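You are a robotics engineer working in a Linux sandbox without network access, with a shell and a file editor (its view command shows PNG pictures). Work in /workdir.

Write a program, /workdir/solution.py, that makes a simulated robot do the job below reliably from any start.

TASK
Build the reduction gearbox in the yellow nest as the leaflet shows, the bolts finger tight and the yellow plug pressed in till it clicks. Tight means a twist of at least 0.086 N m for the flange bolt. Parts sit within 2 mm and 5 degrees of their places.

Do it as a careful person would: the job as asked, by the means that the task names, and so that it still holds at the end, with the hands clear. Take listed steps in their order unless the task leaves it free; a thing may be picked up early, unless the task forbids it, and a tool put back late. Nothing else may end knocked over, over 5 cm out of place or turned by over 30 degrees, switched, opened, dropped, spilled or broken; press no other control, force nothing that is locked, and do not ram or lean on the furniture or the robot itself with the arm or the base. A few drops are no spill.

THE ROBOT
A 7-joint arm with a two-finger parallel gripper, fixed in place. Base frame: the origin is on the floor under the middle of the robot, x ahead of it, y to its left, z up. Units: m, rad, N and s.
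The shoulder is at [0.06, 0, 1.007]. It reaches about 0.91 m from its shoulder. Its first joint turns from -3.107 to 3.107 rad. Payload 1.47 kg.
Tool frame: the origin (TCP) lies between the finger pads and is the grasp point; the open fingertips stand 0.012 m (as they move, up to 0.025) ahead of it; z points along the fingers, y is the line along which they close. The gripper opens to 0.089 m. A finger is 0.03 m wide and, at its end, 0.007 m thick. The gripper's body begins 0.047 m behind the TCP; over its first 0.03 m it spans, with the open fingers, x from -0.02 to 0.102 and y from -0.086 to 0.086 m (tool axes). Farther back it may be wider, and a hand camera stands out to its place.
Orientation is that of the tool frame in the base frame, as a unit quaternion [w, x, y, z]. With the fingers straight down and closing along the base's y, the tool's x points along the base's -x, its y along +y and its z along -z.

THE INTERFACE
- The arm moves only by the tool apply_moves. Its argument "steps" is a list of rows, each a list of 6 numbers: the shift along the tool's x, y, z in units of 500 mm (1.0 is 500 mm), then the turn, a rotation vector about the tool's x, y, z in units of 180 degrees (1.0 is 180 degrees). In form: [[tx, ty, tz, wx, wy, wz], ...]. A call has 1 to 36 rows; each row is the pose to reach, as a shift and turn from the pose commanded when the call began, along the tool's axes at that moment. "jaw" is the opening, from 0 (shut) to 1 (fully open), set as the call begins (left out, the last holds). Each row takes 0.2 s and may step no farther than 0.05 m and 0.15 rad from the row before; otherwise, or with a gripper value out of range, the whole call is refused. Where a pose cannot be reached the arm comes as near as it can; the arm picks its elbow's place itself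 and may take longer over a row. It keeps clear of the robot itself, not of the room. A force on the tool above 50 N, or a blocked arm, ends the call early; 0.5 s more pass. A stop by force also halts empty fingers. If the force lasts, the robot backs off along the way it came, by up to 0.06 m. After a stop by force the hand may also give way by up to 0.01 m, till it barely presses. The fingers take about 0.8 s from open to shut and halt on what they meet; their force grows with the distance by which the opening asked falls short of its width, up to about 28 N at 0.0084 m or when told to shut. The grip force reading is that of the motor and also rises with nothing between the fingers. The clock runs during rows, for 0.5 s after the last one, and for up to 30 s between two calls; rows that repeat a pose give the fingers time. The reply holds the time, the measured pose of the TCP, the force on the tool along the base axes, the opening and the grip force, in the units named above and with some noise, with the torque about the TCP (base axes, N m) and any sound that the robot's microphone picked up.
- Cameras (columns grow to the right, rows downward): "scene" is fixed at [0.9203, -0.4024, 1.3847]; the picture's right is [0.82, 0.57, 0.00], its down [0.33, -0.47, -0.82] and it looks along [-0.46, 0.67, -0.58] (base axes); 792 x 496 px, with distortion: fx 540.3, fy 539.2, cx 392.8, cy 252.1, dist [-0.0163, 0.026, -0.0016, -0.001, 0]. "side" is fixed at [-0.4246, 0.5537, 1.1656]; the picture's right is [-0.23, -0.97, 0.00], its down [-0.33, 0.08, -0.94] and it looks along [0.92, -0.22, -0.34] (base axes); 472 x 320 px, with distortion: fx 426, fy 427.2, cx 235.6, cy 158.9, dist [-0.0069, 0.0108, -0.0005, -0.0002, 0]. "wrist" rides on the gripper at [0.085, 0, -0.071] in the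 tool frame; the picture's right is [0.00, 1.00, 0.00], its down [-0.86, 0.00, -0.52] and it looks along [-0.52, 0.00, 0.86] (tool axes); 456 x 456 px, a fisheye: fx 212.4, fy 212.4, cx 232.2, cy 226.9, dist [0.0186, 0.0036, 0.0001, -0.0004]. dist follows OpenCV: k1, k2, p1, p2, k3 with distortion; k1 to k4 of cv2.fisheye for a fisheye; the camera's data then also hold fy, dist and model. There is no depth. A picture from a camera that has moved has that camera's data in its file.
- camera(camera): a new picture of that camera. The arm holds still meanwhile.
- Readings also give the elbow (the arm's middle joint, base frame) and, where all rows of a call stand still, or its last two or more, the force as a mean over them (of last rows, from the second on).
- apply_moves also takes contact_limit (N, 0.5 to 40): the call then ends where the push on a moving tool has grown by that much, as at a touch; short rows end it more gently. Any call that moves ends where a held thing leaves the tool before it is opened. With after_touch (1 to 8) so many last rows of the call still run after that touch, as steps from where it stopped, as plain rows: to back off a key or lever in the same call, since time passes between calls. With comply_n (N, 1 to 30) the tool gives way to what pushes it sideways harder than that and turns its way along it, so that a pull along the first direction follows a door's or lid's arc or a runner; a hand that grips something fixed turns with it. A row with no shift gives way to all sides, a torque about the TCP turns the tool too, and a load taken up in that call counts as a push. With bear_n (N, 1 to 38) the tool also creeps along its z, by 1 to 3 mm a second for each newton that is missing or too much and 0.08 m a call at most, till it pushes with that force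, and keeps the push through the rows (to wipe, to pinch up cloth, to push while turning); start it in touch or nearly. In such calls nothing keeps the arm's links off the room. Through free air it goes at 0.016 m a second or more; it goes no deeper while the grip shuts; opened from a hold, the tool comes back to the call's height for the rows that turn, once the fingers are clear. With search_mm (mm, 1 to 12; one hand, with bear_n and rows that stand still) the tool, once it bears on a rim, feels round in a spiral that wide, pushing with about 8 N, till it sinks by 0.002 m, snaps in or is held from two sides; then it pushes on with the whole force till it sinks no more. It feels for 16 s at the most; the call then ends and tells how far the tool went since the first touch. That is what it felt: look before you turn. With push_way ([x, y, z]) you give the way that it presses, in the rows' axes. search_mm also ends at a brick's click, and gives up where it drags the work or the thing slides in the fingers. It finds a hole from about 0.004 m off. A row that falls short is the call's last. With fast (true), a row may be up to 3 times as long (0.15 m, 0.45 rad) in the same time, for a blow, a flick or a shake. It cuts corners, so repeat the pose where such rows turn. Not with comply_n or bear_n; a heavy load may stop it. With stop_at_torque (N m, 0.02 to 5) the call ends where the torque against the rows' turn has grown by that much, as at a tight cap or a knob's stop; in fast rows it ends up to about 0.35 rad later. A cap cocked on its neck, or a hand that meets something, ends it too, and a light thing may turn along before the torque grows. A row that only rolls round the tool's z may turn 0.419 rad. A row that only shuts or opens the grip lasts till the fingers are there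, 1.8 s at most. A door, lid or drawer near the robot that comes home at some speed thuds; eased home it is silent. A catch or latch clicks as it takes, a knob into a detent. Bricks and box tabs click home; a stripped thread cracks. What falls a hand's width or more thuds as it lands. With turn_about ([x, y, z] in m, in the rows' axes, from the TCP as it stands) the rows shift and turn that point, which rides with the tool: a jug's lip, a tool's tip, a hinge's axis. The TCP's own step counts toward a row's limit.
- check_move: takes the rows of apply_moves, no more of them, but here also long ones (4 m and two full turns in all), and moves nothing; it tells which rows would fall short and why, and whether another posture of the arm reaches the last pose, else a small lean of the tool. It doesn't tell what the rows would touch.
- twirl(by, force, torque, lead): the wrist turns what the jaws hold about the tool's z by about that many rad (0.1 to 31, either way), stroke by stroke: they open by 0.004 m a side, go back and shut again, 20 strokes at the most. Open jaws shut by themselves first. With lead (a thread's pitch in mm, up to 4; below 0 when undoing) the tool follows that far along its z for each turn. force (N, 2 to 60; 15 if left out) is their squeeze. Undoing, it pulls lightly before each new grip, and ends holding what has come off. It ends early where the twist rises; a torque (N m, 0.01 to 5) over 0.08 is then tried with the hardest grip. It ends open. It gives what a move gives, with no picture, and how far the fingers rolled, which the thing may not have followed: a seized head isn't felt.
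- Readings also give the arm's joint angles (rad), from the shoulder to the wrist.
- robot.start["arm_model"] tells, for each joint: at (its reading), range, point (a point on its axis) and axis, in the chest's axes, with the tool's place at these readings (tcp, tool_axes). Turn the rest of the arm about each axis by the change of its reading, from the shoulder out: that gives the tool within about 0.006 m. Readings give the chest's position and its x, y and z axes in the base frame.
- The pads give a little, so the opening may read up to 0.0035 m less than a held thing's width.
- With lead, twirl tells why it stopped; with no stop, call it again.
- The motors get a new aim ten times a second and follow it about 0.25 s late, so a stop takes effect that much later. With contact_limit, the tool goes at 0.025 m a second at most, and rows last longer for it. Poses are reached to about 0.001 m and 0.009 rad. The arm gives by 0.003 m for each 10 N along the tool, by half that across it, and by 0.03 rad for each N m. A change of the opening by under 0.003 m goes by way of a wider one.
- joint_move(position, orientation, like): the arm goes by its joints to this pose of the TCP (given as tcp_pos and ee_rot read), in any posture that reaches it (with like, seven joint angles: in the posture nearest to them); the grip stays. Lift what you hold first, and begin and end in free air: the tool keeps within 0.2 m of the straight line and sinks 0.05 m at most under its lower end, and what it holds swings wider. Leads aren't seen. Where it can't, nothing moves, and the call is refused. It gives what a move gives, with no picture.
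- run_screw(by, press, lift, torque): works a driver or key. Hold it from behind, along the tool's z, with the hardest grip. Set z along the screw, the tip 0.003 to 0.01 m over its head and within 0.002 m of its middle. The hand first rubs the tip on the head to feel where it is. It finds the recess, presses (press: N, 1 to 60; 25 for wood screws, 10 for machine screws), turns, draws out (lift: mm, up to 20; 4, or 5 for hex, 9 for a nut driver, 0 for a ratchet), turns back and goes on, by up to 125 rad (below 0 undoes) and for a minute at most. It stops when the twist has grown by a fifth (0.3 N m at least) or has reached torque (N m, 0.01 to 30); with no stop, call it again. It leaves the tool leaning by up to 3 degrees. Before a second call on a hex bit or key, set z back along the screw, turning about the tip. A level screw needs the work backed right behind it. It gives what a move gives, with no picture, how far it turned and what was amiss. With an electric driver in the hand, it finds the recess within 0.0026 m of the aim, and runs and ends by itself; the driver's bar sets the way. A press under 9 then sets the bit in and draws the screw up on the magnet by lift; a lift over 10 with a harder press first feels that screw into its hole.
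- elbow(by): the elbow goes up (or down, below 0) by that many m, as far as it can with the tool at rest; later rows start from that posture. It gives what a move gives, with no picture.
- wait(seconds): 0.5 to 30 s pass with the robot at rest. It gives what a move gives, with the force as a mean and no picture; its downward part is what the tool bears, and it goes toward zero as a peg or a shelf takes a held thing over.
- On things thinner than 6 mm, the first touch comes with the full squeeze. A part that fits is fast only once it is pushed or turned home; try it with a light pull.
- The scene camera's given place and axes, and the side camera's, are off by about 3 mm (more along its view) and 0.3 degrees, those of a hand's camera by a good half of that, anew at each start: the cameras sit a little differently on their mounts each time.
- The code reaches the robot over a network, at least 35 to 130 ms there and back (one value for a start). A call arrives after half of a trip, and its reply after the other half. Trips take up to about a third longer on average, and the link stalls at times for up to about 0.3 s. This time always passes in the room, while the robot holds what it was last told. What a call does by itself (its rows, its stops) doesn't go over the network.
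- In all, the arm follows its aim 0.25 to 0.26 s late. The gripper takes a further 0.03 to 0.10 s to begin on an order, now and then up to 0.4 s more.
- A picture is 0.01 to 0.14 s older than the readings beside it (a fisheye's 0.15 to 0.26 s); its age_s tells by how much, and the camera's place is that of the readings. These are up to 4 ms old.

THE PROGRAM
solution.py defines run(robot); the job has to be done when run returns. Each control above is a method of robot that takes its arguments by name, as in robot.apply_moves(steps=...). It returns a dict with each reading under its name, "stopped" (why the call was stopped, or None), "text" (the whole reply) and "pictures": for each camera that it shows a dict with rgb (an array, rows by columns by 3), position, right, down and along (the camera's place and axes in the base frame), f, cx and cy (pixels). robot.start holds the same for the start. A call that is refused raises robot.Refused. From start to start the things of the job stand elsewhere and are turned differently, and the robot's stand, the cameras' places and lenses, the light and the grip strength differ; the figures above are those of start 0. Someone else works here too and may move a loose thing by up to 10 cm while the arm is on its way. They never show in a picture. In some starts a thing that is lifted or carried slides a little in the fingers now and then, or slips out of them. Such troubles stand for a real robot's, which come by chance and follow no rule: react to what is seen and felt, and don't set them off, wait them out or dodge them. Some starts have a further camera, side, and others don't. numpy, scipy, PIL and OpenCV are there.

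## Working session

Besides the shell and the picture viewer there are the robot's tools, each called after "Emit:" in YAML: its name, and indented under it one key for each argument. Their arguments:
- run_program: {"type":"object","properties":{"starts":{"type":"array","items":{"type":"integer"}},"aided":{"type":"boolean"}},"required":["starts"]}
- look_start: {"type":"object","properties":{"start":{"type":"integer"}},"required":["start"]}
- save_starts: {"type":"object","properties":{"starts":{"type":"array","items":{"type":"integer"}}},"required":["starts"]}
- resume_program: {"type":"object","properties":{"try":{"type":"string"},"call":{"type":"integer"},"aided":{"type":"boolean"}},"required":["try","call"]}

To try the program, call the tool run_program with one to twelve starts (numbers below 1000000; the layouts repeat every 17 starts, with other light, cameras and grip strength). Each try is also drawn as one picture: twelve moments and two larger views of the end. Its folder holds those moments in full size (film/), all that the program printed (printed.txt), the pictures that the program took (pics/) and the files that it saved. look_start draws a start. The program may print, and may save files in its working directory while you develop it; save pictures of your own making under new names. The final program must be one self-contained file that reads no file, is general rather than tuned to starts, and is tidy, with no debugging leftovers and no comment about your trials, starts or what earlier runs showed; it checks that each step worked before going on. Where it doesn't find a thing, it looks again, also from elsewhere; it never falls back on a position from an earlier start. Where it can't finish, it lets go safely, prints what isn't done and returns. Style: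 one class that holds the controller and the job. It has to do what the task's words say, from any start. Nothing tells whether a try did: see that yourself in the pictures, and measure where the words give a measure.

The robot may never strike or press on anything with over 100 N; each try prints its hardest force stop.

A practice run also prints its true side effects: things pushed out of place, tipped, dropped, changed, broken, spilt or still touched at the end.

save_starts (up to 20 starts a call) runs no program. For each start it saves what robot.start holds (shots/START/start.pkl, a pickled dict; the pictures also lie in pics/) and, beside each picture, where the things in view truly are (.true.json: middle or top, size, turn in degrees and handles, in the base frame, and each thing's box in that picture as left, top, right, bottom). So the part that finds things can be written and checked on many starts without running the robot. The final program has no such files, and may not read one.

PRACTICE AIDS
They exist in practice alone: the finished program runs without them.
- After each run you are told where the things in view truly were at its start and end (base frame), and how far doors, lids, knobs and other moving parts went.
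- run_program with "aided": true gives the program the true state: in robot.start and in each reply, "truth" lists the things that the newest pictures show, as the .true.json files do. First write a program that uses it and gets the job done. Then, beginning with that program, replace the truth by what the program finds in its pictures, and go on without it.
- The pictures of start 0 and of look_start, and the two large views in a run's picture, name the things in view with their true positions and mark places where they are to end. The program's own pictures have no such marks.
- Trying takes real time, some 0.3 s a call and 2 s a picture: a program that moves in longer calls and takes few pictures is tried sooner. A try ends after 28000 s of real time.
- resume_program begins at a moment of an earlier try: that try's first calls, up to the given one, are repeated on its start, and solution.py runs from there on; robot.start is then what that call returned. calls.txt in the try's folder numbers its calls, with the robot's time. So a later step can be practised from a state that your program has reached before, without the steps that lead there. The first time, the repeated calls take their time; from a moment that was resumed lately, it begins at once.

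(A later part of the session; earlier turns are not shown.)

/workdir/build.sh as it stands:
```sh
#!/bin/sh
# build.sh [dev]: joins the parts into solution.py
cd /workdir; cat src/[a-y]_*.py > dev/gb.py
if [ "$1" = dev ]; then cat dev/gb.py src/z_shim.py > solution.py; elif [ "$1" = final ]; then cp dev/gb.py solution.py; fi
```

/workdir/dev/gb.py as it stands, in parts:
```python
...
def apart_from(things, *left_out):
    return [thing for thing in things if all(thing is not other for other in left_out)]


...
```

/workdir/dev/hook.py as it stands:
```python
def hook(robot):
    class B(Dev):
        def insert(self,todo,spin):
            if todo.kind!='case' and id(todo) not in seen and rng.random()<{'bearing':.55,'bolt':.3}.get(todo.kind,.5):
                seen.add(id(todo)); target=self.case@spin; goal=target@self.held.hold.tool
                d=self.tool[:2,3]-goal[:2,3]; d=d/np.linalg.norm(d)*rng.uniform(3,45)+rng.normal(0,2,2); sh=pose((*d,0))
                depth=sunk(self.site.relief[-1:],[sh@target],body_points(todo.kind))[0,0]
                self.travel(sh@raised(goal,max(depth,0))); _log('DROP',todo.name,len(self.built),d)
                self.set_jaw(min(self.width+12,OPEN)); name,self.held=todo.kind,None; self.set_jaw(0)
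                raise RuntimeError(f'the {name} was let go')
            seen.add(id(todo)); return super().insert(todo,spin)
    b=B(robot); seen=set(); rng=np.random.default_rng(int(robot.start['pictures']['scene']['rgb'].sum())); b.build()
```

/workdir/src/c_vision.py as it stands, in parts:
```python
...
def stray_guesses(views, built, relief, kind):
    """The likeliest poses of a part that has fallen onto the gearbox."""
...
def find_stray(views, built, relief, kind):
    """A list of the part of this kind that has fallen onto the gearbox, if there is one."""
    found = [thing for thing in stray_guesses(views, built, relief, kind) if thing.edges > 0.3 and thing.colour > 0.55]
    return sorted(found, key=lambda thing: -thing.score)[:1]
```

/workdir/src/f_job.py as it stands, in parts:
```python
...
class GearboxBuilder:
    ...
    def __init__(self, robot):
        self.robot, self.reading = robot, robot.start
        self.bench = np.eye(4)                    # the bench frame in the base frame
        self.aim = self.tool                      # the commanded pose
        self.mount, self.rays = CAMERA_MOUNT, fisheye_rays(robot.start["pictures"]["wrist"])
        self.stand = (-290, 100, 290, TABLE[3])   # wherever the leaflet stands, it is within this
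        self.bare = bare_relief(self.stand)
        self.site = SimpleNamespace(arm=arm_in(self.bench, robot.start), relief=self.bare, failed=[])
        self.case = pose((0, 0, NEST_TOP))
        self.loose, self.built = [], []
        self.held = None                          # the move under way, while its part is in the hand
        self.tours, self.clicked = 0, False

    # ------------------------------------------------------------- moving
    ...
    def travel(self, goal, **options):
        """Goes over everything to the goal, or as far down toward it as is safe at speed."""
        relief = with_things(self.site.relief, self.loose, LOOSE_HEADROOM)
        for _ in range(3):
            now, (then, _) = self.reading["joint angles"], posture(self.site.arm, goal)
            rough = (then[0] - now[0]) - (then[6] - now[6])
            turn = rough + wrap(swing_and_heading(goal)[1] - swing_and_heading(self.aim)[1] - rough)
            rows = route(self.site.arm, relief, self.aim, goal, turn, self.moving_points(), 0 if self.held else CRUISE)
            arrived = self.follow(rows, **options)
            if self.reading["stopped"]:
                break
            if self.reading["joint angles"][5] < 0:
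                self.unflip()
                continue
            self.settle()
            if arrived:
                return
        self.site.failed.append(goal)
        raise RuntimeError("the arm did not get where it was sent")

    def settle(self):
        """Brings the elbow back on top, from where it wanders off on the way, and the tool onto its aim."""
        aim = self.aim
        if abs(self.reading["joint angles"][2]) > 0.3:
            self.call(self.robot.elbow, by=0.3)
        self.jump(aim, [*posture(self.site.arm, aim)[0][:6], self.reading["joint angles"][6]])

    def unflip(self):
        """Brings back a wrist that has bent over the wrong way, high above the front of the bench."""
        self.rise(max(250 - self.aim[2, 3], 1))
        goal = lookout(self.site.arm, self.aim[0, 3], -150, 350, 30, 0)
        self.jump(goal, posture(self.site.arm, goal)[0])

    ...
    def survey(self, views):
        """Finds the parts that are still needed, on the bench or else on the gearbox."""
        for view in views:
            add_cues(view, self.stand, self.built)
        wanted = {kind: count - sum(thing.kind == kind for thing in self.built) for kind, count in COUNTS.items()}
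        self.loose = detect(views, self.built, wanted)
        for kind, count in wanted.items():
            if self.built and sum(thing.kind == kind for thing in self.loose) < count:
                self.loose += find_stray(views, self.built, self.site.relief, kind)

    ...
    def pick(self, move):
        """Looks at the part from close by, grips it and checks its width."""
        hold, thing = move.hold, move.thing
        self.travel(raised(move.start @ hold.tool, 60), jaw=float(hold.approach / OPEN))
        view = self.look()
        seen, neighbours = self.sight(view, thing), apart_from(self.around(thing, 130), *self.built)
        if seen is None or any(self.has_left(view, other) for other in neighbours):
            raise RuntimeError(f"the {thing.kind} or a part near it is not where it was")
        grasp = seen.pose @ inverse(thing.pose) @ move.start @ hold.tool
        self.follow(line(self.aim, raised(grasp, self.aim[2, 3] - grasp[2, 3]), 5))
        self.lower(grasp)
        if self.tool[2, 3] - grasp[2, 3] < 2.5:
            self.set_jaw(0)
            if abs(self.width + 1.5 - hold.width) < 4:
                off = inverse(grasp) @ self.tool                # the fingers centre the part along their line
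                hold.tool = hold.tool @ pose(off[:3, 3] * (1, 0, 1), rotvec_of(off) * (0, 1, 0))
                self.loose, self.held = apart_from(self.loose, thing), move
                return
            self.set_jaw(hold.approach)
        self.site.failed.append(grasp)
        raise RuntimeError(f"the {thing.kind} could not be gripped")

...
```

```bash
cd /workdir && cat dev/lg.sh; ls -d */ | head; W=190 dev/lg.sh 031_start4 885 915
```

```text
#!/bin/sh
# lg.sh RUN FROM TO : log without tours
awk '/> tour/{t=1; match($0,/^ */); d=RLENGTH; print NR": "$0; next} t{match($0,/^ */); if(RLENGTH>d && $0 !~ /!!/) next; t=0} /found |fit has_left|fit sight|steps.: 2\}/{next} {print NR": "$0}' /workdir/runs/$1*/log.txt | awk -F: -v a=${2:-0} -v b=${3:-99999} '$1>=a && $1<=b' | sed -e "s/stops so far: [0-9]*, the hardest at [0-9]* N//" -e "s/mean force: \[[^]]*\]//" -e "s/'//g" -e 's/  */ /g' -e 's/the force on the tool changed.*/TOUCH/' -e 's/contact_limit/cl/' | cut -c1-${W:-230}
data/
dev/
pics/
runs/
shots/
src/
start0/
v/
888: > fit_part the layshafts gear
889: > pick [gear[-41.2 17.1 36. ] tilt42 c0.67 e0.33 a1146 w49 tool [-54.2 11.2 62.8] h24 lean2 -> [-167.6 -106.7 29.4] h-70 lean40 worth 13.4]
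890: . 1024 {steps: 24, jaw: 0.66} [ 81.6 3.6 153.3] h-67 lean1 err[-0.2 -0. -0.7] w58.9 F[-0.1 0.1 0.4] j[ 0.5 0.1 0.3 2.2 -0.1 0.8 -0.3] 
891: . 1027 {steps: 14, jaw: 0.66} [-55.1 12. 122.6] h24 lean1 err[-0.9 0.8 -0.2] w58.9 F[-0.9 0.6 -0.2] j[ 0.6 0.3 0.5 2.1 -0.2 0.8 -1.5] 
892: . 1028 {by: 0.3} [-55. 12.1 122.9] h24 lean2 err w58.9 F[ 0.1 0.1 -0.2] j[ 0.6 0.3 0.5 2.1 -0.2 0.8 -1.5] out of reach, approached as far as the arm can: row 1
893: . 1030 jump{} [-54. 10.9 122.9] h24 lean2 err[ 0.2 -0.3 0.1] w58.9 F[-0.6 0.1 -1. ] j[ 1.1 0.2 0.1 2.1 -0.1 0.8 -1.6] 
895: pic104
897: sight gear[-41.2 17.1 36. ] tilt42 c0.67 e0.33 a1146 => gear[-40.9 17.6 36. ] tilt42 true-seen [1.8 0.1 3.7]
900: . 1032 {steps: 1} [-53.2 10.3 122.9] h27 lean2 err[ 0.3 -0.8 0.1] w58.9 F[-0.1 0.1 -1.5] j[ 1.1 0.2 0.1 2.1 -0.1 0.8 -1.7] 
901: . 1035 {steps: 14, cl: 5.0} [-54. 11.1 63.4] h27 lean2 err[-0.4 0. 0.6] w58.9 F[-0.7 -0. 0.9] j[ 1.1 0.3 0.1 2.1 -0.1 0.6 -1.6] 
902: . 1037 {steps: 1, jaw: 0.0} [-54. 10.9 63.4] h27 lean2 err[-0.5 -0.2 0.6] w49.1 F[-0.9 0.4 0.2] j[ 1.1 0.3 0.1 2.1 -0.1 0.6 -1.6] 
903: > set_down [-170. -100. 0.]
904: . 1043 {steps: 24} [-167.2 -106.1 50.9] h-70 lean40 err[0.4 0.6 0.7] w49.1 F[ 0.2 -0.1 -1.7] j[ 2.4 0.5 -0.7 2.8 0.2 -0.5 0.5] 
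905: . 1046 {steps: 13} [-166.9 -107.1 249. ] h-70 lean40 err[ 0.6 -0.4 -1. ] w49.1 F[ 0.6 0.6 -1.5] j[ 2.4 -0.1 -0.6 2.2 2.2 -0.6 -1.8] 
906: . 1046 jump{} [-166.9 -107.1 249. ] h-70 lean40 err[-73. 0.4 -30.4] w49.1 F[ 0.6 0.6 -1.5] j[ 2.4 -0.1 -0.6 2.2 2.2 -0.6 -1.8] 
909: > free_hand
910: > set_down [-170. -100. 0.]
911: . 1053 {steps: 27} [-167.8 -106.8 57.6] h130 lean40 err[-0.2 -0.1 0.4] w49.1 F[ 0.4 0.1 -0.9] j[ 1.4 0.4 0.4 2.7 0.8 -0.7 2.5] 
912: . 1056 {steps: 21} [-167.2 -105.7 57. ] h41 lean40 err[0.4 1. 2. ] w49.1 F[-0.5 -0.4 -1.2] j[ 0.5 1.5 1.4 2.5 0.8 -1.7 3.1] out of reach, approached as far as the arm can: row 12 (row 1
913: . 1059 {steps: 13} [-167.5 -106.2 250. ] h41 lean40 err[-0.4 -0.5 0. ] w49.1 F[ 0.4 -0.8 -1.8] j[ 0.3 0.9 1.9 2.3 1.6 -1.3 2.9] 
914: . 1059 jump{} [-167.5 -106.2 250. ] h41 lean40 err[-74. 1.3 -29.4] w49.1 F[ 0.4 -0.8 -1.8] j[ 0.3 0.9 1.9 2.3 1.6 -1.3 2.9] 
```

```bash
cd /workdir && sed -n 906,908p runs/031_start4/log.txt | cut -c1-600; grep -n "refus" runs/031_start4/printed.txt | cut -c1-400 | head -5; W=170 dev/lg.sh 031_start4 915 935; sed -n 1,110p src/d_arm.py
```

```text
  . 1046 jump{} [-166.9 -107.1  249. ] h-70 lean40 err[-73.    0.4 -30.4] w49.1 F[ 0.6  0.6 -1.5] j[ 2.4 -0.1 -0.6  2.2  2.2 -0.6 -1.8] 
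  !! the robot refused a move: it found no way there; nothing moved
 !! the robot refused a move: it found no way there; nothing moved
6:Setback: the robot refused a move: it found no way there; nothing moved.
7:Setback: the robot refused a move: it found no way there; nothing moved.
8:Setback: the robot refused a move: it found no way there; nothing moved.
917: > free_hand
918: > set_down [-170. -100. 0.]
919: . 1066 {steps: 28} [-167.1 -106.4 57.3] h-154 lean40 err[ 0.4 -0. 0.1] w49.1 F[-0.3 -0.4 -2.1] j[ 0.9 0.6 1. 2.6 1. -1. 0.8] 
920: . 1069 {steps: 13} [-167.7 -106.6 51. ] h-70 lean40 err[-0.1 0.1 0.8] w49.1 F[-0.6 0.4 -1.2] j[ 1.2 0.5 0.6 2.6 0.9 -0.8 -0.4] 
921: . 1073 {steps: 13} [-169.2 -108.2 250. ] h-70 lean40 err[-1.7 -1.4 0. ] w49.1 F[ 0.1 -0.6 -1.2] j[ 1.2 -0.1 0.5 2.2 2.4 -0.5 -2. ] 
922: . 1073 jump{} [-169.2 -108.2 250. ] h-70 lean40 err[-75.3 -0.7 -29.4] w49.1 F[ 0.1 -0.6 -1.2] j[ 1.2 -0.1 0.5 2.2 2.4 -0.5 -2. ] 
925: > free_hand
926: > set_down [-170. -100. 0.]
927: . 1079 {steps: 27} [-167.5 -106.4 57.1] h130 lean40 err[ 0.1 0.3 -0.1] w49.1 F[-0.6 -0.1 -1.5] j[ 0.7 0.9 1.2 2.6 1. -1.2 2. ] 
928: . 1083 {steps: 21} [-166.8 -105.4 57.7] h41 lean40 err[0.7 1.4 2.7] w0.0 F[-0.4 -0.2 0.5] j[ 0.5 1.5 1.4 2.5 0.8 -1.7 3.1] out of reach, approached as far as the arm
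929: !! the gear slipped out of the fingers
930: !! the gear slipped out of the fingers
931: > free_hand
932: . 1085 {steps: 6} [-166.8 -105.5 149.6] h40 lean40 err[ 0. -0.1 -0.4] w0.0 F[-0.8 0.1 0.3] j[ 0.5 1.3 1.7 2.5 1.1 -1.6 3. ] 
933: > tour


# -------------------------------------------------------------------- the arm

WRIST, WRIST_OFFSET = 246.8, 76.0         # the wrist's pitch axis lies this far behind and beside the TCP
REACH = 613.0                             # from the shoulder to that axis
ROW_SHIFT, ROW_TURN = 44.0, 0.135         # the most that one row moves the tool


def facing(heading, lean=0.0):
    """The tool pointing down with its camera looking along the heading; a lean lifts the camera's side."""
    return turned((0, 0, 0), heading) @ pose(rotvec=(0, np.pi + lean, 0))


def swing_and_heading(tool):
    """Splits the tool's orientation into a lean from straight down (a rotation vector) and a heading."""
    across = np.cross(-UP, tool[:3, 2])
    sine = np.linalg.norm(across)
    swing = across / (sine + 1e-9) * np.arctan2(sine, -tool[2, 2])
    return swing, bearing_of(-apply(pose(rotvec=-swing), tool[:3, 0]))


def pose_from(axes, metres):
    matrix = np.eye(4)
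    matrix[:3] = np.column_stack([*axes, 1000 * np.array(metres)])
    return matrix


def arm_in(frame, start):
    """The arm's joints as seen from a frame that is given in the base frame."""
    model = start["arm_model"]
    chest = inverse(frame) @ pose_from(start["chest axes"], start["chest position"])
    axes, points = np.array(model["axis"]) @ chest[:3, :3].T, apply(chest, 1000 * np.array(model["point"]))
    return SimpleNamespace(axes=axes / np.linalg.norm(axes, axis=1, keepdims=True), points=points, shoulder=points[0],
                           tool=chest @ pose_from(model["tool_axes"], model["tcp"]), yaw=rotvec_of(chest)[2],
                           at=np.array(model["at"]), limits=np.array(model["range"]))


def shoulder_to_wrist(arm, tools):
    return tools[..., :3, 3] - WRIST * tools[..., :3, 2] - arm.shoulder


def stretch(arm, tools):
    """How far the arm has to stretch for these poses of the tool."""
    span = shoulder_to_wrist(arm, tools)
    along = (span * tools[..., :3, 2]).sum(-1)
    return np.hypot(np.sqrt((span * span).sum(-1) - along ** 2) - WRIST_OFFSET, along)


def posture(arm, tool):
    """Joint angles for the pose with the elbow on top, and whether they reach it with room to spare."""
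    azimuth = bearing_of(shoulder_to_wrist(arm, tool))
    angles = np.array([wrap(azimuth - arm.yaw), 0.4, 0, 1.6, 0, 1.1,
                       wrap(azimuth - swing_and_heading(tool)[1] + np.pi)])
    free = [0, 1, 3, 4, 5, 6]
    for _ in range(30):
        motion, axes, points = np.eye(4), [], []
        for axis, point, change in zip(arm.axes, arm.points, angles - arm.at):
            axes.append(motion[:3, :3] @ axis)
            points.append(apply(motion, point))
            turn = pose(rotvec=axis * change)
            motion = motion @ pose(point - apply(turn, point)) @ turn
        reached = motion @ arm.tool
        error = np.r_[tool[:3, 3] - reached[:3, 3], 300 * rotvec_of(tool @ inverse(reached))]
        if np.linalg.norm(error) < 1:
            break
        jacobian = np.c_[np.cross(axes, reached[:3, 3] - points), 300 * np.array(axes)].T[:, free]
        change = np.linalg.solve(jacobian.T @ jacobian + 100 * np.eye(6), jacobian.T @ error)
        angles[free] += change * min(1, 0.4 / abs(change).max())
    angles[6] = wrap(angles[6])
    spare = np.minimum(angles - arm.limits[:, 0], arm.limits[:, 1] - angles)
    return angles, np.linalg.norm(error) < 1 and (spare > (0.1, 0.1, 0, 0.1, 0.3, 0.1, 0.3)).all() and angles[5] > 0.3


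def line(start, goal, stride):
    """Rows from one pose to another, at most stride apart."""
    offset = inverse(start) @ goal
    shift, turn = offset[:3, 3], rotvec_of(offset)
    count = int(max(np.linalg.norm(shift) / stride, np.linalg.norm(turn) / ROW_TURN)) + 1
    return [start @ pose(shift * index / count, turn * index / count) for index in range(1, count + 1)]


# ------------------------------------------------------------ keeping clear

AREA = (-680, -260, 680, 360)
AREA_GRID = np.meshgrid(np.arange(AREA[0], AREA[2]), np.arange(AREA[1], AREA[3]), sparse=True)
# A relief holds the height of the bench, a millimetre a cell, once for each of these margins round things.
MARGINS = (0, 2, 4, 6, 10, 14)
FIXED_HEADROOM = (0, 1.5, 1.5, 1.5, 1.5, 16)
LOOSE_HEADROOM = (0, 2, 4, 6, 10, 16)
WALL_MARGINS = (0, 14, 14, 14, 14, 6)     # the last level is for routes, which can't go over the wall


def widened(heights, headroom):
    return np.array([cv2.dilate(heights, disc(margin)) + extra for margin, extra in zip(MARGINS, headroom)], np.float32)


def bare_relief(stand):
    """The relief of the bench with its fixtures, the leaflet, the wall and the benches beside it."""
    x, y = AREA_GRID
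    heights = support_height(x, y).astype(np.float32)
    leaflet = inside(stand, x, y) * ((y - stand[1]) * LEAFLET_SLOPE + 5).clip(0, LEAFLET_TOP)
    for other in (leaflet, 60 * (abs(x) > TABLE[2] + 80), 400 * (abs(x) > TABLE[2] + 195)):
        np.maximum(heights, other, out=heights, casting="unsafe")
    for east, north in POSTS:
        heights[np.hypot(x - east, y - north) < 7] = POST_TOP
    walls = np.array([2000 * (y > TABLE[3] - margin) for margin in WALL_MARGINS], np.float32)
    return np.maximum(widened(heights, FIXED_HEADROOM), walls)
```

```bash
cd /workdir && python3 - <<'E'
import re
p='src/f_job.py'; s=open(p).read()
s=s.replace('''            if self.reading["joint angles"][5] < 0:
                self.unflip()
                continue
            self.settle()
            if arrived:
                return
''','''            flipped = self.reading["joint angles"][5] < 0
            if not flipped:
                self.settle()
            elif not (arrived and self.held):
                self.unflip()
                continue
            if arrived:
                return
''')
s=s.replace('''        self.held = None                          # the move under way, while its part is in the hand
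''','''        self.held = None                          # the move under way, while its part is in the hand
        self.handled = set()                      # the kinds of part that have been in the hand
''')
s=s.replace('''            if self.built and sum(thing.kind == kind for thing in self.loose) < count:
''','''            if self.built and kind in self.handled and sum(thing.kind == kind for thing in self.loose) < count:
''')
s=s.replace('''                self.loose, self.held = apart_from(self.loose, thing), move
''','''                self.loose, self.held = apart_from(self.loose, thing), move
                self.handled.add(thing.kind)
''')
open(p,'w').write(s)
p='src/c_vision.py'; s=open(p).read()
s=s.replace('''    found = [thing for thing in stray_guesses(views, built, relief, kind) if thing.edges > 0.3 and thing.colour > 0.55]
    return sorted(found, key=lambda thing: -thing.score)[:1]''','''    guesses = sorted(stray_guesses(views, built, relief, kind), key=lambda thing: -thing.score)
    return [thing for thing in guesses if thing.edges > 0.35 and thing.colour > 0.55][:1]''')
open(p,'w').write(s)
E
sed -n 150,303p src/e_planning.py
```

```text
    sight = apply(lower.pose, body_points(lower.kind)) - above
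    distance = np.linalg.norm(sight, axis=1)
    return (distance_to(upper, above, sight / distance[:, None])[0] < distance - 3).any()


def plan(site, thing, others, targets, tips=1.5, slack=0.0, least_contact=3):
    """The best way to pick the thing up and hold it at one of the target poses, or None."""
    if not len(targets) or any(covers(other, thing) for other in others):
        return None
    relief, starts = with_things(site.relief, others, LOOSE_HEADROOM), alike(thing.kind, thing.pose)
    foot = apply(targets[0], body_points(thing.kind))[:, 2].min() if targets[0, 2, 2] < 0.95 else targets[0, 2, 3]
    ground, best = thing.centre[2] + min(sunk(site.relief[:1], [np.eye(4)], [thing.centre])[0, 0], 0), None
    for hold in ranked_holds(thing.kind, [(starts, ground + 1.5), (targets, foot + tips)], least_contact):
        if best and best.pick_worth > hold.worth + ROOM_WORTH[-1] - 1.5:
            break
        start = best_place(site, relief, starts, hold.tool, (hold.approach, hold.width))
        target = start and best_place(site, relief, targets, hold.tool, (hold.release, hold.width), slack)
        if target and (not best or hold.worth + start[1] + target[1] / 2 > best.worth):
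            best = SimpleNamespace(thing=thing, hold=hold, start=start[0], target=target[0],
                                   pick_worth=hold.worth + start[1], worth=hold.worth + start[1] + target[1] / 2)
    return best


def plan_step(site, thing, others, todo, seat):
    """A move that takes the thing straight to its seat. Of lying parts, only bolts go that way."""
    if thing.tilt > 0.3 and thing.kind != "bolt":
        return None
    move = plan(site, thing, others, alike(thing.kind, seat, todo.spins), todo.tips, todo.slack)
    if move and abs(move.hold.tool[2, 2]) < 0.999:
        move = plan(site, thing, others, alike(thing.kind, seat, todo.spins), todo.tips, todo.slack, least_contact=6)
    return move


def elbow_room(site, things):
    """For each cell of the relief, how far it is from anything on the table and from the table's edge."""
    bare = (with_things(site.relief[:1], things, (0,))[0] < 1) & inside(TABLE, *AREA_GRID, -15)
    return cv2.distanceTransform(bare.astype(np.uint8), cv2.DIST_L2, 5)


def free_spots(site, things, thing, radius):
    """Roomy places on the table within easy reach, the best first."""
    x, y, spare = (grid[::10, ::10] for grid in np.broadcast_arrays(*AREA_GRID, elbow_room(site, things) - radius))
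    away = np.hypot(x - site.arm.shoulder[0], y - site.arm.shoulder[1])
    worth = spare.clip(None, 45) - 0.02 * (np.hypot(x, y) + np.hypot(x - thing.centre[0], y - thing.centre[1])
                                           + 2 * abs(away - 460))
    worth[(spare < 12) | (away < 320) | (away > 660)] = -np.inf
    spots = []
    while len(spots) < 8 and np.isfinite(worth.max()):
        spots.append(np.array([x.flat[worth.argmax()], y.flat[worth.argmax()], 0.0]))
        worth[np.hypot(x - spots[-1][0], y - spots[-1][1]) < 50] = -np.inf
    return spots


def standing_at(spots):
    return np.array([place for spot in spots for place in spun(pose(spot), 36)])


def plan_parking(site, thing, others, obstacles):
    """A move that stands the thing on a free spot, or else lays it so that it can be stood up next."""
    spots = free_spots(site, others + [thing] * int(thing.tilt < 0.3), thing, radius_of(thing.kind))
    move = plan(site, thing, obstacles, standing_at(spots[:2])) or plan(site, thing, obstacles, standing_at(spots[2:]))
    if move or thing.tilt < 0.3 or thing.kind not in ON_ITS_SIDE:
        return move
    lying = [part(thing.kind, turned(spot, bearing_of(site.arm.shoulder - spot) + yaw) @ on_its_side(thing.kind))
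             for spot in free_spots(site, others, thing, extent_of(thing.kind)) for yaw in (0, -0.6, 0.6, -1.2, 1.2)]
    sequels = filter(None, (plan(site, laid, others, standing_at([laid.centre * (1, 1, 0)])) for laid in lying))
    moves = (plan(site, thing, obstacles, alike(thing.kind, sequel.thing.pose))
             for sequel in sorted(sequels, key=lambda sequel: -sequel.worth))
    return next(filter(None, moves), None)


def slides(site, thing, others, obstacles):
    """The ways to slide a thing over the bench, those that end most in the open first.

    Each is a frame on the ground at the thing's rear, with x along the way, and the way's length.
    """
    cramp, ground = -elbow_room(site, others).clip(0, 50), with_things(site.relief[:1], obstacles, (0,))
    body, lengths, found = apply(thing.pose, body_points(thing.kind)), np.arange(0, 161, 10), []
    for heading in np.radians(range(0, 360, 15)):
        frame = turned((*thing.centre[:2], support_height(*thing.centre[:2])), heading)
        along, across, _ = apply(inverse(frame), body).T
        rear = (along.min(), across[along < along.min() + 2].mean(), 0)
        shifts = [pose(length * frame[:3, 0]) for length in lengths]
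        depth, tightness = sunk(ground, shifts, body)[0], sunk(cramp[None], shifts, body * (1, 1, 0))[0]
        found += [(tight + 0.05 * length + 0.5 * abs(rear[1]), frame @ pose(rear), length)
                  for length, tight, deepest in zip(lengths, tightness, np.maximum.accumulate(depth))
                  if length % 40 == 0 and tight < tightness[0] - 3 and deepest < depth[0] + 3]
    return [way[1:] for way in sorted(found, key=lambda way: way[0])]


def pushers(lean):
    """Poses of the shut hand just behind the origin, to push along x with a finger's back or with both edges."""
    return np.array([pose((-PAD - 6, aside, 2 + PAD * np.sin(lean))) @ facing(heading, sign * lean)
                     @ pose((0, 0, -fingertip(0)))
                     for heading, reach in ((np.pi / 2, 12), (-np.pi / 2, 12), (0, 4), (np.pi, 4))
                     for aside in sorted(range(-reach, reach + 1, 2), key=abs) for sign in (1, -1)])


def plan_shove(site, thing, others):
    """The poses between which the shut fingers slide a thing out into the open, or None.

    Small parts in its way are pushed along.
    """
    large = [other for other in others if extent_of(other.kind) > 25]
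    relief, crowded = (with_things(site.relief, things, LOOSE_HEADROOM) for things in (large, others + [thing]))
    for (frame, length), lean in product(slides(site, thing, others, large), (0, 0.1, 0.2, 0.35)):
        tools = frame @ pushers(lean)
        for shift in np.linspace(0, length + 7, length // 6):
            tools = tools[room(relief, pose(shift * frame[:3, 0]) @ tools, hand_points(0)) > 0]
        found = best_place(site, crowded, tools, np.eye(4), (0,))
        if found:
            return found[0], pose((length + 7) * frame[:3, 0]) @ found[0]
    return None


def in_the_way(site, move, others):
    """Those of the other things that hinder a move."""
    tools, empty = np.array([move.start, move.target]) @ move.hold.tool, np.full_like(site.relief, -100)
    points = hand_points(move.hold.approach, move.hold.width)
    return [other for other in others if covers(other, move.thing)
            or room(with_things(empty, [other], LOOSE_HEADROOM), tools, points).min() < 2]


def next_move(site, loose, todo, seat):
    """The move to make next for a step of the leaflet, and whether it is the one to the seat.

    The nest is cleared first. A part that can't go straight to its seat is stood on a free
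    spot, and things that hinder it are put aside.
    """
    def parking(thing):
        others = apart_from(loose, thing)
        return plan_parking(site, thing, others, others)

    def making_way(move):
        return next(filter(None, map(parking, in_the_way(site, move, apart_from(loose, move.thing)))), None)

    wanted = sorted((thing for thing in loose if thing.kind == todo.kind),
                    key=lambda thing: np.linalg.norm(thing.centre - site.arm.shoulder))
    moves = list(filter(None, (plan_step(site, thing, apart_from(loose, thing), todo, seat) for thing in wanted)))
    on_nest = [thing for thing in apart_from(loose, *(move.thing for move in moves)) if inside(NEST, *thing.centre[:2])]
    move = next(filter(None, map(parking, sorted(on_nest, key=lambda thing: -thing.centre[2]))), None)
    if move:
        return move, False
    if moves:
        return max(moves, key=lambda move: (inside(NEST, *move.thing.centre[:2]), move.worth)), True
    for thing in wanted:
        unhindered = plan_step(site, thing, [], todo, seat)
        move = unhindered and making_way(unhindered) or parking(thing)
        if not move:
            unhindered = plan_parking(site, thing, apart_from(loose, thing), [])
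            move = unhindered and making_way(unhindered)
        if move:
            return move, False
    return None, False
```

```bash
cd /workdir && cat dev/slips.py; for r in $(ls runs | sed 's/_start.*//' | sort -u | tail -14); do echo -n "$r:"; ls -d runs/${r}_* | wc -l; done
```

```text
import re,sys,glob
for pat in sys.argv[1:]:
  for f in sorted(glob.glob(f'/workdir/runs/{pat}*/log.txt')):
    L=open(f).read().split('\n'); last=-9
    for i,l in enumerate(L):
        m=re.search(r'!! the (.*) slipped',l)
        if m and i>last+2:
            last=i; k=m.group(1)
            j=max(n for n in range(i) if '> pick' in L[n]); p=re.search(r'pick \[[a-z ]*(\[.*?\]).*-> (\[.*?\])',L[j])
            at=re.search(r'\} (\[.*?\])',L[i-1]).group(1)
            def found(rng):
                out=[];seen=False
                for n in rng:
                    if 'found ' in L[n]:
                        seen=True
                        if 'found '+k+'[' in L[n]: out.append(L[n].split(k)[1])
                    elif seen: break
                return out
            b,a=found(range(i,0,-1)),found(range(i,len(L)))
            xy=lambda s:[float(v) for v in re.search(r'\[(.*?)\]',s).group(1).split()][:2]
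            new=[s for s in a if all(abs(xy(s)[0]-xy(t)[0])+abs(xy(s)[1]-xy(t)[1])>4 for t in b)]
            print(re.sub(' +',' ',f"{f.split('/')[3]} {k} from {p.group(1)} to {p.group(2)} noticed {at} => {new}"))
017:1
018:1
019:4
020:8
021:12
022:6
023:8
024:8
025:6
026:6
028:1
029:6
030:1
031:6
```

```bash
cd /workdir && rm -f dev/hook.py && ./build.sh final && md5sum solution.py && awk 'length>120' solution.py | wc -l && (python3 -m pyflakes solution.py 2>&1 | head -5); head -30 dev/replay.py; python3 dev/slips.py 02 | cut -c1-170
```

```text
40c2474b51d57079ddebfcad51a6b9b2  solution.py
0
python3.13: No module named pyflakes
from ds import *
from t34 import show
def load_run(name):
    d=glob.glob(f'/workdir/runs/{name}*')[0]
    fs=sorted(glob.glob(d+'/pics/*wrist.png'),key=lambda s:int(s.split('/')[-1].split('_')[0]))
    n=sum(l.split()[3]=='camera' for l in list(open(d+'/calls.txt'))[1:])
    def pic(f):
        p=json.load(open(f[:-4]+'.json')); p['rgb']=cv2.imread(f)[...,::-1].copy(); return p
    start={c:pic(f'{d}/pics/000_{c}.png') for c in ('scene','wrist')}
    return d,fs[1:],pic,start
def cam_pose(p):
    M=np.eye(4); M[:3,:3]=np.array([p['right'],p['down'],p['along']]).T; U,_,Vt=np.linalg.svd(M[:3,:3]); M[:3,:3]=U@Vt; M[:3,3]=np.array(p['position'])*1e3; return M
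def prepare(name,layout):
    d,fs,pic,start=load_run(name); rays=fisheye_rays(start['wrist'])
    F=find_nest(start['scene'])
    def view(i,F,m):
        p=pic(fs[i]); return make_view(p,inverse(F)@cam_pose(p)@inverse(CAMERA_MOUNT),OPEN,m,rays)
    V=[view(i,F,CAMERA_MOUNT) for i in range(12)]
    c,m,n=calibrate(V,CAMERA_MOUNT); F=F@c
    V=[view(i,F,m) for i in range(12)]; stand=find_leaflet(V)
    st=pickle.load(open(f'/workdir/shots/{layout}/start.pkl','rb'))
    bare=bare_relief(stand)
    return SimpleNamespace(view=lambda i:view(i,F,m),stand=stand,site=SimpleNamespace(arm=arm_in(F,st),relief=bare,bare=bare,failed=[]),n=len(fs),F=F)
if __name__=='__main__':
    R=prepare('026_start145',9); print(R.n,R.site.arm.shoulder)
    case=pose((0,0,12)); built=[part(s.kind,case@s.seat) for s in STEPS[:18]]
    R.site.relief=with_things(R.site.bare,built,FIXED_HEADROOM)
    for a in (63,75,87):
        V=[R.view(i) for i in range(a,a+12)]
        for v in V: add_cues(v,R.stand,built)
020_start10 bearing from [391.9 -89.4 0. ] to [ 0.2 -0.8 58.7] noticed [ 75.3 -18. 87.8] => ['[105.2 -11.7 26. ] tilt90 c0.49 e0.37 a1278']
020_start10 bearing from [125.1 82.9 0. ] to [ 0.2 -0.8 58.7] noticed [ 1.2 -0.1 87.1] => ['[ 260.2 -129.7 0. ] tilt0 c1.18 e0.49 a1586', '[-163.2 -53.8 14. ] tilt90 c0.7
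020_start10 layshaft from [-309.2 14.4 11.5] to [-236.7 -108.3 30.5] noticed [-249.6 -77.5 52.9] => ['[-266.4 -21.7 11.5] tilt90 c0.90 e0.11 a2728']
020_start10 gear from [-330.4 -67.3 0. ] to [ 0.4 -0.8 82.7] noticed [-87.9 -16.6 88.2] => ['[-254.5 -54.3 0. ] tilt0 c1.00 e0.58 a5761']
020_start12 bearing from [ 358.2 -162.4 0. ] to [-37.6 -0.5 58.7] noticed [ 358.7 -162.2 44. ] => ['[ 368.9 -170.2 0. ] tilt0 c1.07 e0.40 a1300']
020_start4 spacer from [ 84.7 -180.3 0. ] to [37.2 0.4 82.9] noticed [ 39. -8.6 159.8] => ['[ 70.6 -130.3 0. ] tilt0 c0.83 e0.67 a1004']
021_start22 bearing from [ -25.3 -126.1 0. ] to [ 0.2 0.1 58.7] noticed [ 1.4 0.5 86. ] => []
021_start22 drive shaft from [317.1 19. 10. ] to [38. -0.4 96.8] noticed [200.4 10.8 108.1] => ['[317.7 7.6 33.1] tilt94 c0.89 e0.38 a4143']
021_start22 bearing from [190.3 82.7 0. ] to [38.3 0.3 98.7] noticed [ 76.4 23.6 150.5] => ['[155. 58.8 0. ] tilt0 c1.25 e0.46 a1160']
023_start41 dowel from [ -9.9 -140.2 0. ] to [16.8 43.8 64.8] noticed [ 2.1 -60. 126.5] => ['[ -9.7 -141.8 6. ] tilt90 c0.84 e0.58 a817']
023_start72 bearing from [415.3 23.8 0. ] to [37.1 0.2 58.7] noticed [279.9 15.9 143.4] => ['[222. 92.4 0. ] tilt0 c1.21 e0.47 a1988']
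023_start72 gear from [-341. -71.6 0. ] to [37.7 -0. 69.7] noticed [-57.8 -16.1 102.8] => ['[-210.7 -48.1 0. ] tilt0 c1.00 e0.55 a4176']
023_start72 bearing from [ 99.3 -87.6 0. ] to [ 4.6 0. 98.7] noticed [ 58.3 -50.2 113.2] => ['[ 90.9 -85. 5. ] tilt20 c1.09 e0.30 a1611']
023_start82 case from [-256.2 -108.4 -0. ] to [18. 7.7 36. ] noticed [-4.4 -7.5 67.6] => ['[-184.1 -81.7 5.5] tilt5 c0.97 e0.60 a22398']
023_start82 case from [-184.1 -81.7 5.5] to [18. 7.7 36. ] noticed [20.4 11.5 70. ] => ['[-116.6 -57.1 10.3] tilt9 c0.84 e0.56 a24438']
023_start82 drive shaft from [317.1 19.2 10. ] to [38.4 -0.5 96.8] noticed [209.2 10.6 108.5] => ['[331.5 20.7 33.1] tilt94 c0.76 e0.34 a3788']
024_start78 bolt from [ 73.5 -88. 0. ] to [ 67.6 -29.8 126.1] noticed [ 71.3 -80.3 176.4] => ['[ -3.4 -159.5 3.8] tilt86 c1.00 e0.40 a1661']
024_start80 bearing from [422.4 -71.2 0. ] to [38.1 -0.7 58.7] noticed [375.6 -61.5 70.6] => ['[395.5 -66.3 0. ] tilt0 c1.13 e0.47 a1197']
024_start80 bearing from [395.5 -66.3 0. ] to [38.1 -0.7 58.7] noticed [394.3 -66.9 70.8] => ['[396.9 -88.8 0. ] tilt0 c1.24 e0.45 a1457']
024_start80 bearing from [396.9 -88.8 0. ] to [38.1 -0.7 58.7] noticed [228.4 -47.5 72.1] => ['[ 277. -112. 0.] tilt0 c1.11 e0.46 a1420']
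024_start80 dowel from [ -3.3 111.1 0. ] to [-30.2 -35.1 64.8] noticed [-19. 28.3 160.2] => ['[-10.8 69.8 12. ] tilt0 c1.04 e0.58 a258']
024_start86 gear from [-382. 142.7 0. ] to [-0.9 -0.4 87.7] noticed [-101. 44. 101.7] => ['[-261. 105.4 0. ] tilt0 c1.00 e0.50 a4750']
024_start86 dowel from [ 325.5 -155. 0. ] to [17.6 42.7 64.8] noticed [ 18.6 40. 153.3] => ['[140.1 -23.2 6. ] tilt90 c0.88 e0.42 a648']
028_start145 bolt from [ 219.1 -121.9 3.8] to [ 206.7 -101.5 50.2] noticed [ 198.1 -110.5 88.3] => ['[ 227.9 -169.5 3.3] tilt90 c1.00 e0.43 a711']
029_start5 bearing from [ 395.5 -114. 0. ] to [-37.7 -0.9 58.7] noticed [-37.2 -1.3 72.5] => []
029_start5 gear from [-371.8 -126.3 0. ] to [37.2 -1.1 69.7] noticed [-103.3 -44.1 79. ] => ['[-290.1 -103.5 0. ] tilt0 c1.00 e0.52 a4738']
029_start5 spacer from [ 216.7 -166.1 0. ] to [37.4 -1. 82.9] noticed [ 69.8 -35.2 153. ] => ['[ 236.7 -109. 10.5] tilt90 c1.12 e0.24 a892']
029_start5 spacer from [ 236.7 -109. 10.5] to [ -32.1 -115.6 31.4] noticed [ 204. -101.2 58.4] => ['[ 230.6 -105. 10.5] tilt90 c1.05 e0.25 a1124']
029_start9 bearing from [249. 94. 0.] to [-0.9 0.1 58.7] noticed [ 0.7 1. 84.7] => []
029_start9 bearing from [ 362.8 -171.6 0. ] to [40.5 1. 58.7] noticed [218.9 -95.4 87.6] => ['[ 273. -122. 0.] tilt0 c1.19 e0.48 a1372']
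029_start9 bearing from [352.6 136.4 0. ] to [40.5 1. 58.7] noticed [312.3 120.9 47.8] => ['[350.4 143.4 0. ] tilt0 c1.16 e0.38 a924']
029_start9 bearing from [258.4 96.1 0. ] to [40.2 1.1 58.7] noticed [164.7 56.2 69.3] => ['[233.3 86.1 0. ] tilt0 c1.27 e0.43 a1124']
```

```bash
cd /workdir && cp solution.py dev/gb_v032.py && mkdir -p dev/src_v032 && cp src/*.py dev/src_v032/ && python3 - <<'E'
import ast,re
s=open('solution.py').read(); t=ast.parse(s)
names=set()
for n in ast.walk(t):
    if isinstance(n,(ast.FunctionDef,ast.ClassDef)): names.add(n.name)
    if isinstance(n,(ast.Import,ast.ImportFrom)): names|={a.asname or a.name for a in n.names}
for n in t.body:
    if isinstance(n,ast.Assign):
        for x in ast.walk(n):
            if isinstance(x,ast.Name) and isinstance(x.ctx,ast.Store): names.add(x.id)
print([n for n in names if len(re.findall(r'\b'+re.escape(n)+r'\b',s))<2], len(s.split('\n')))
E
```

```text
['run', '__init__'] 1820
```

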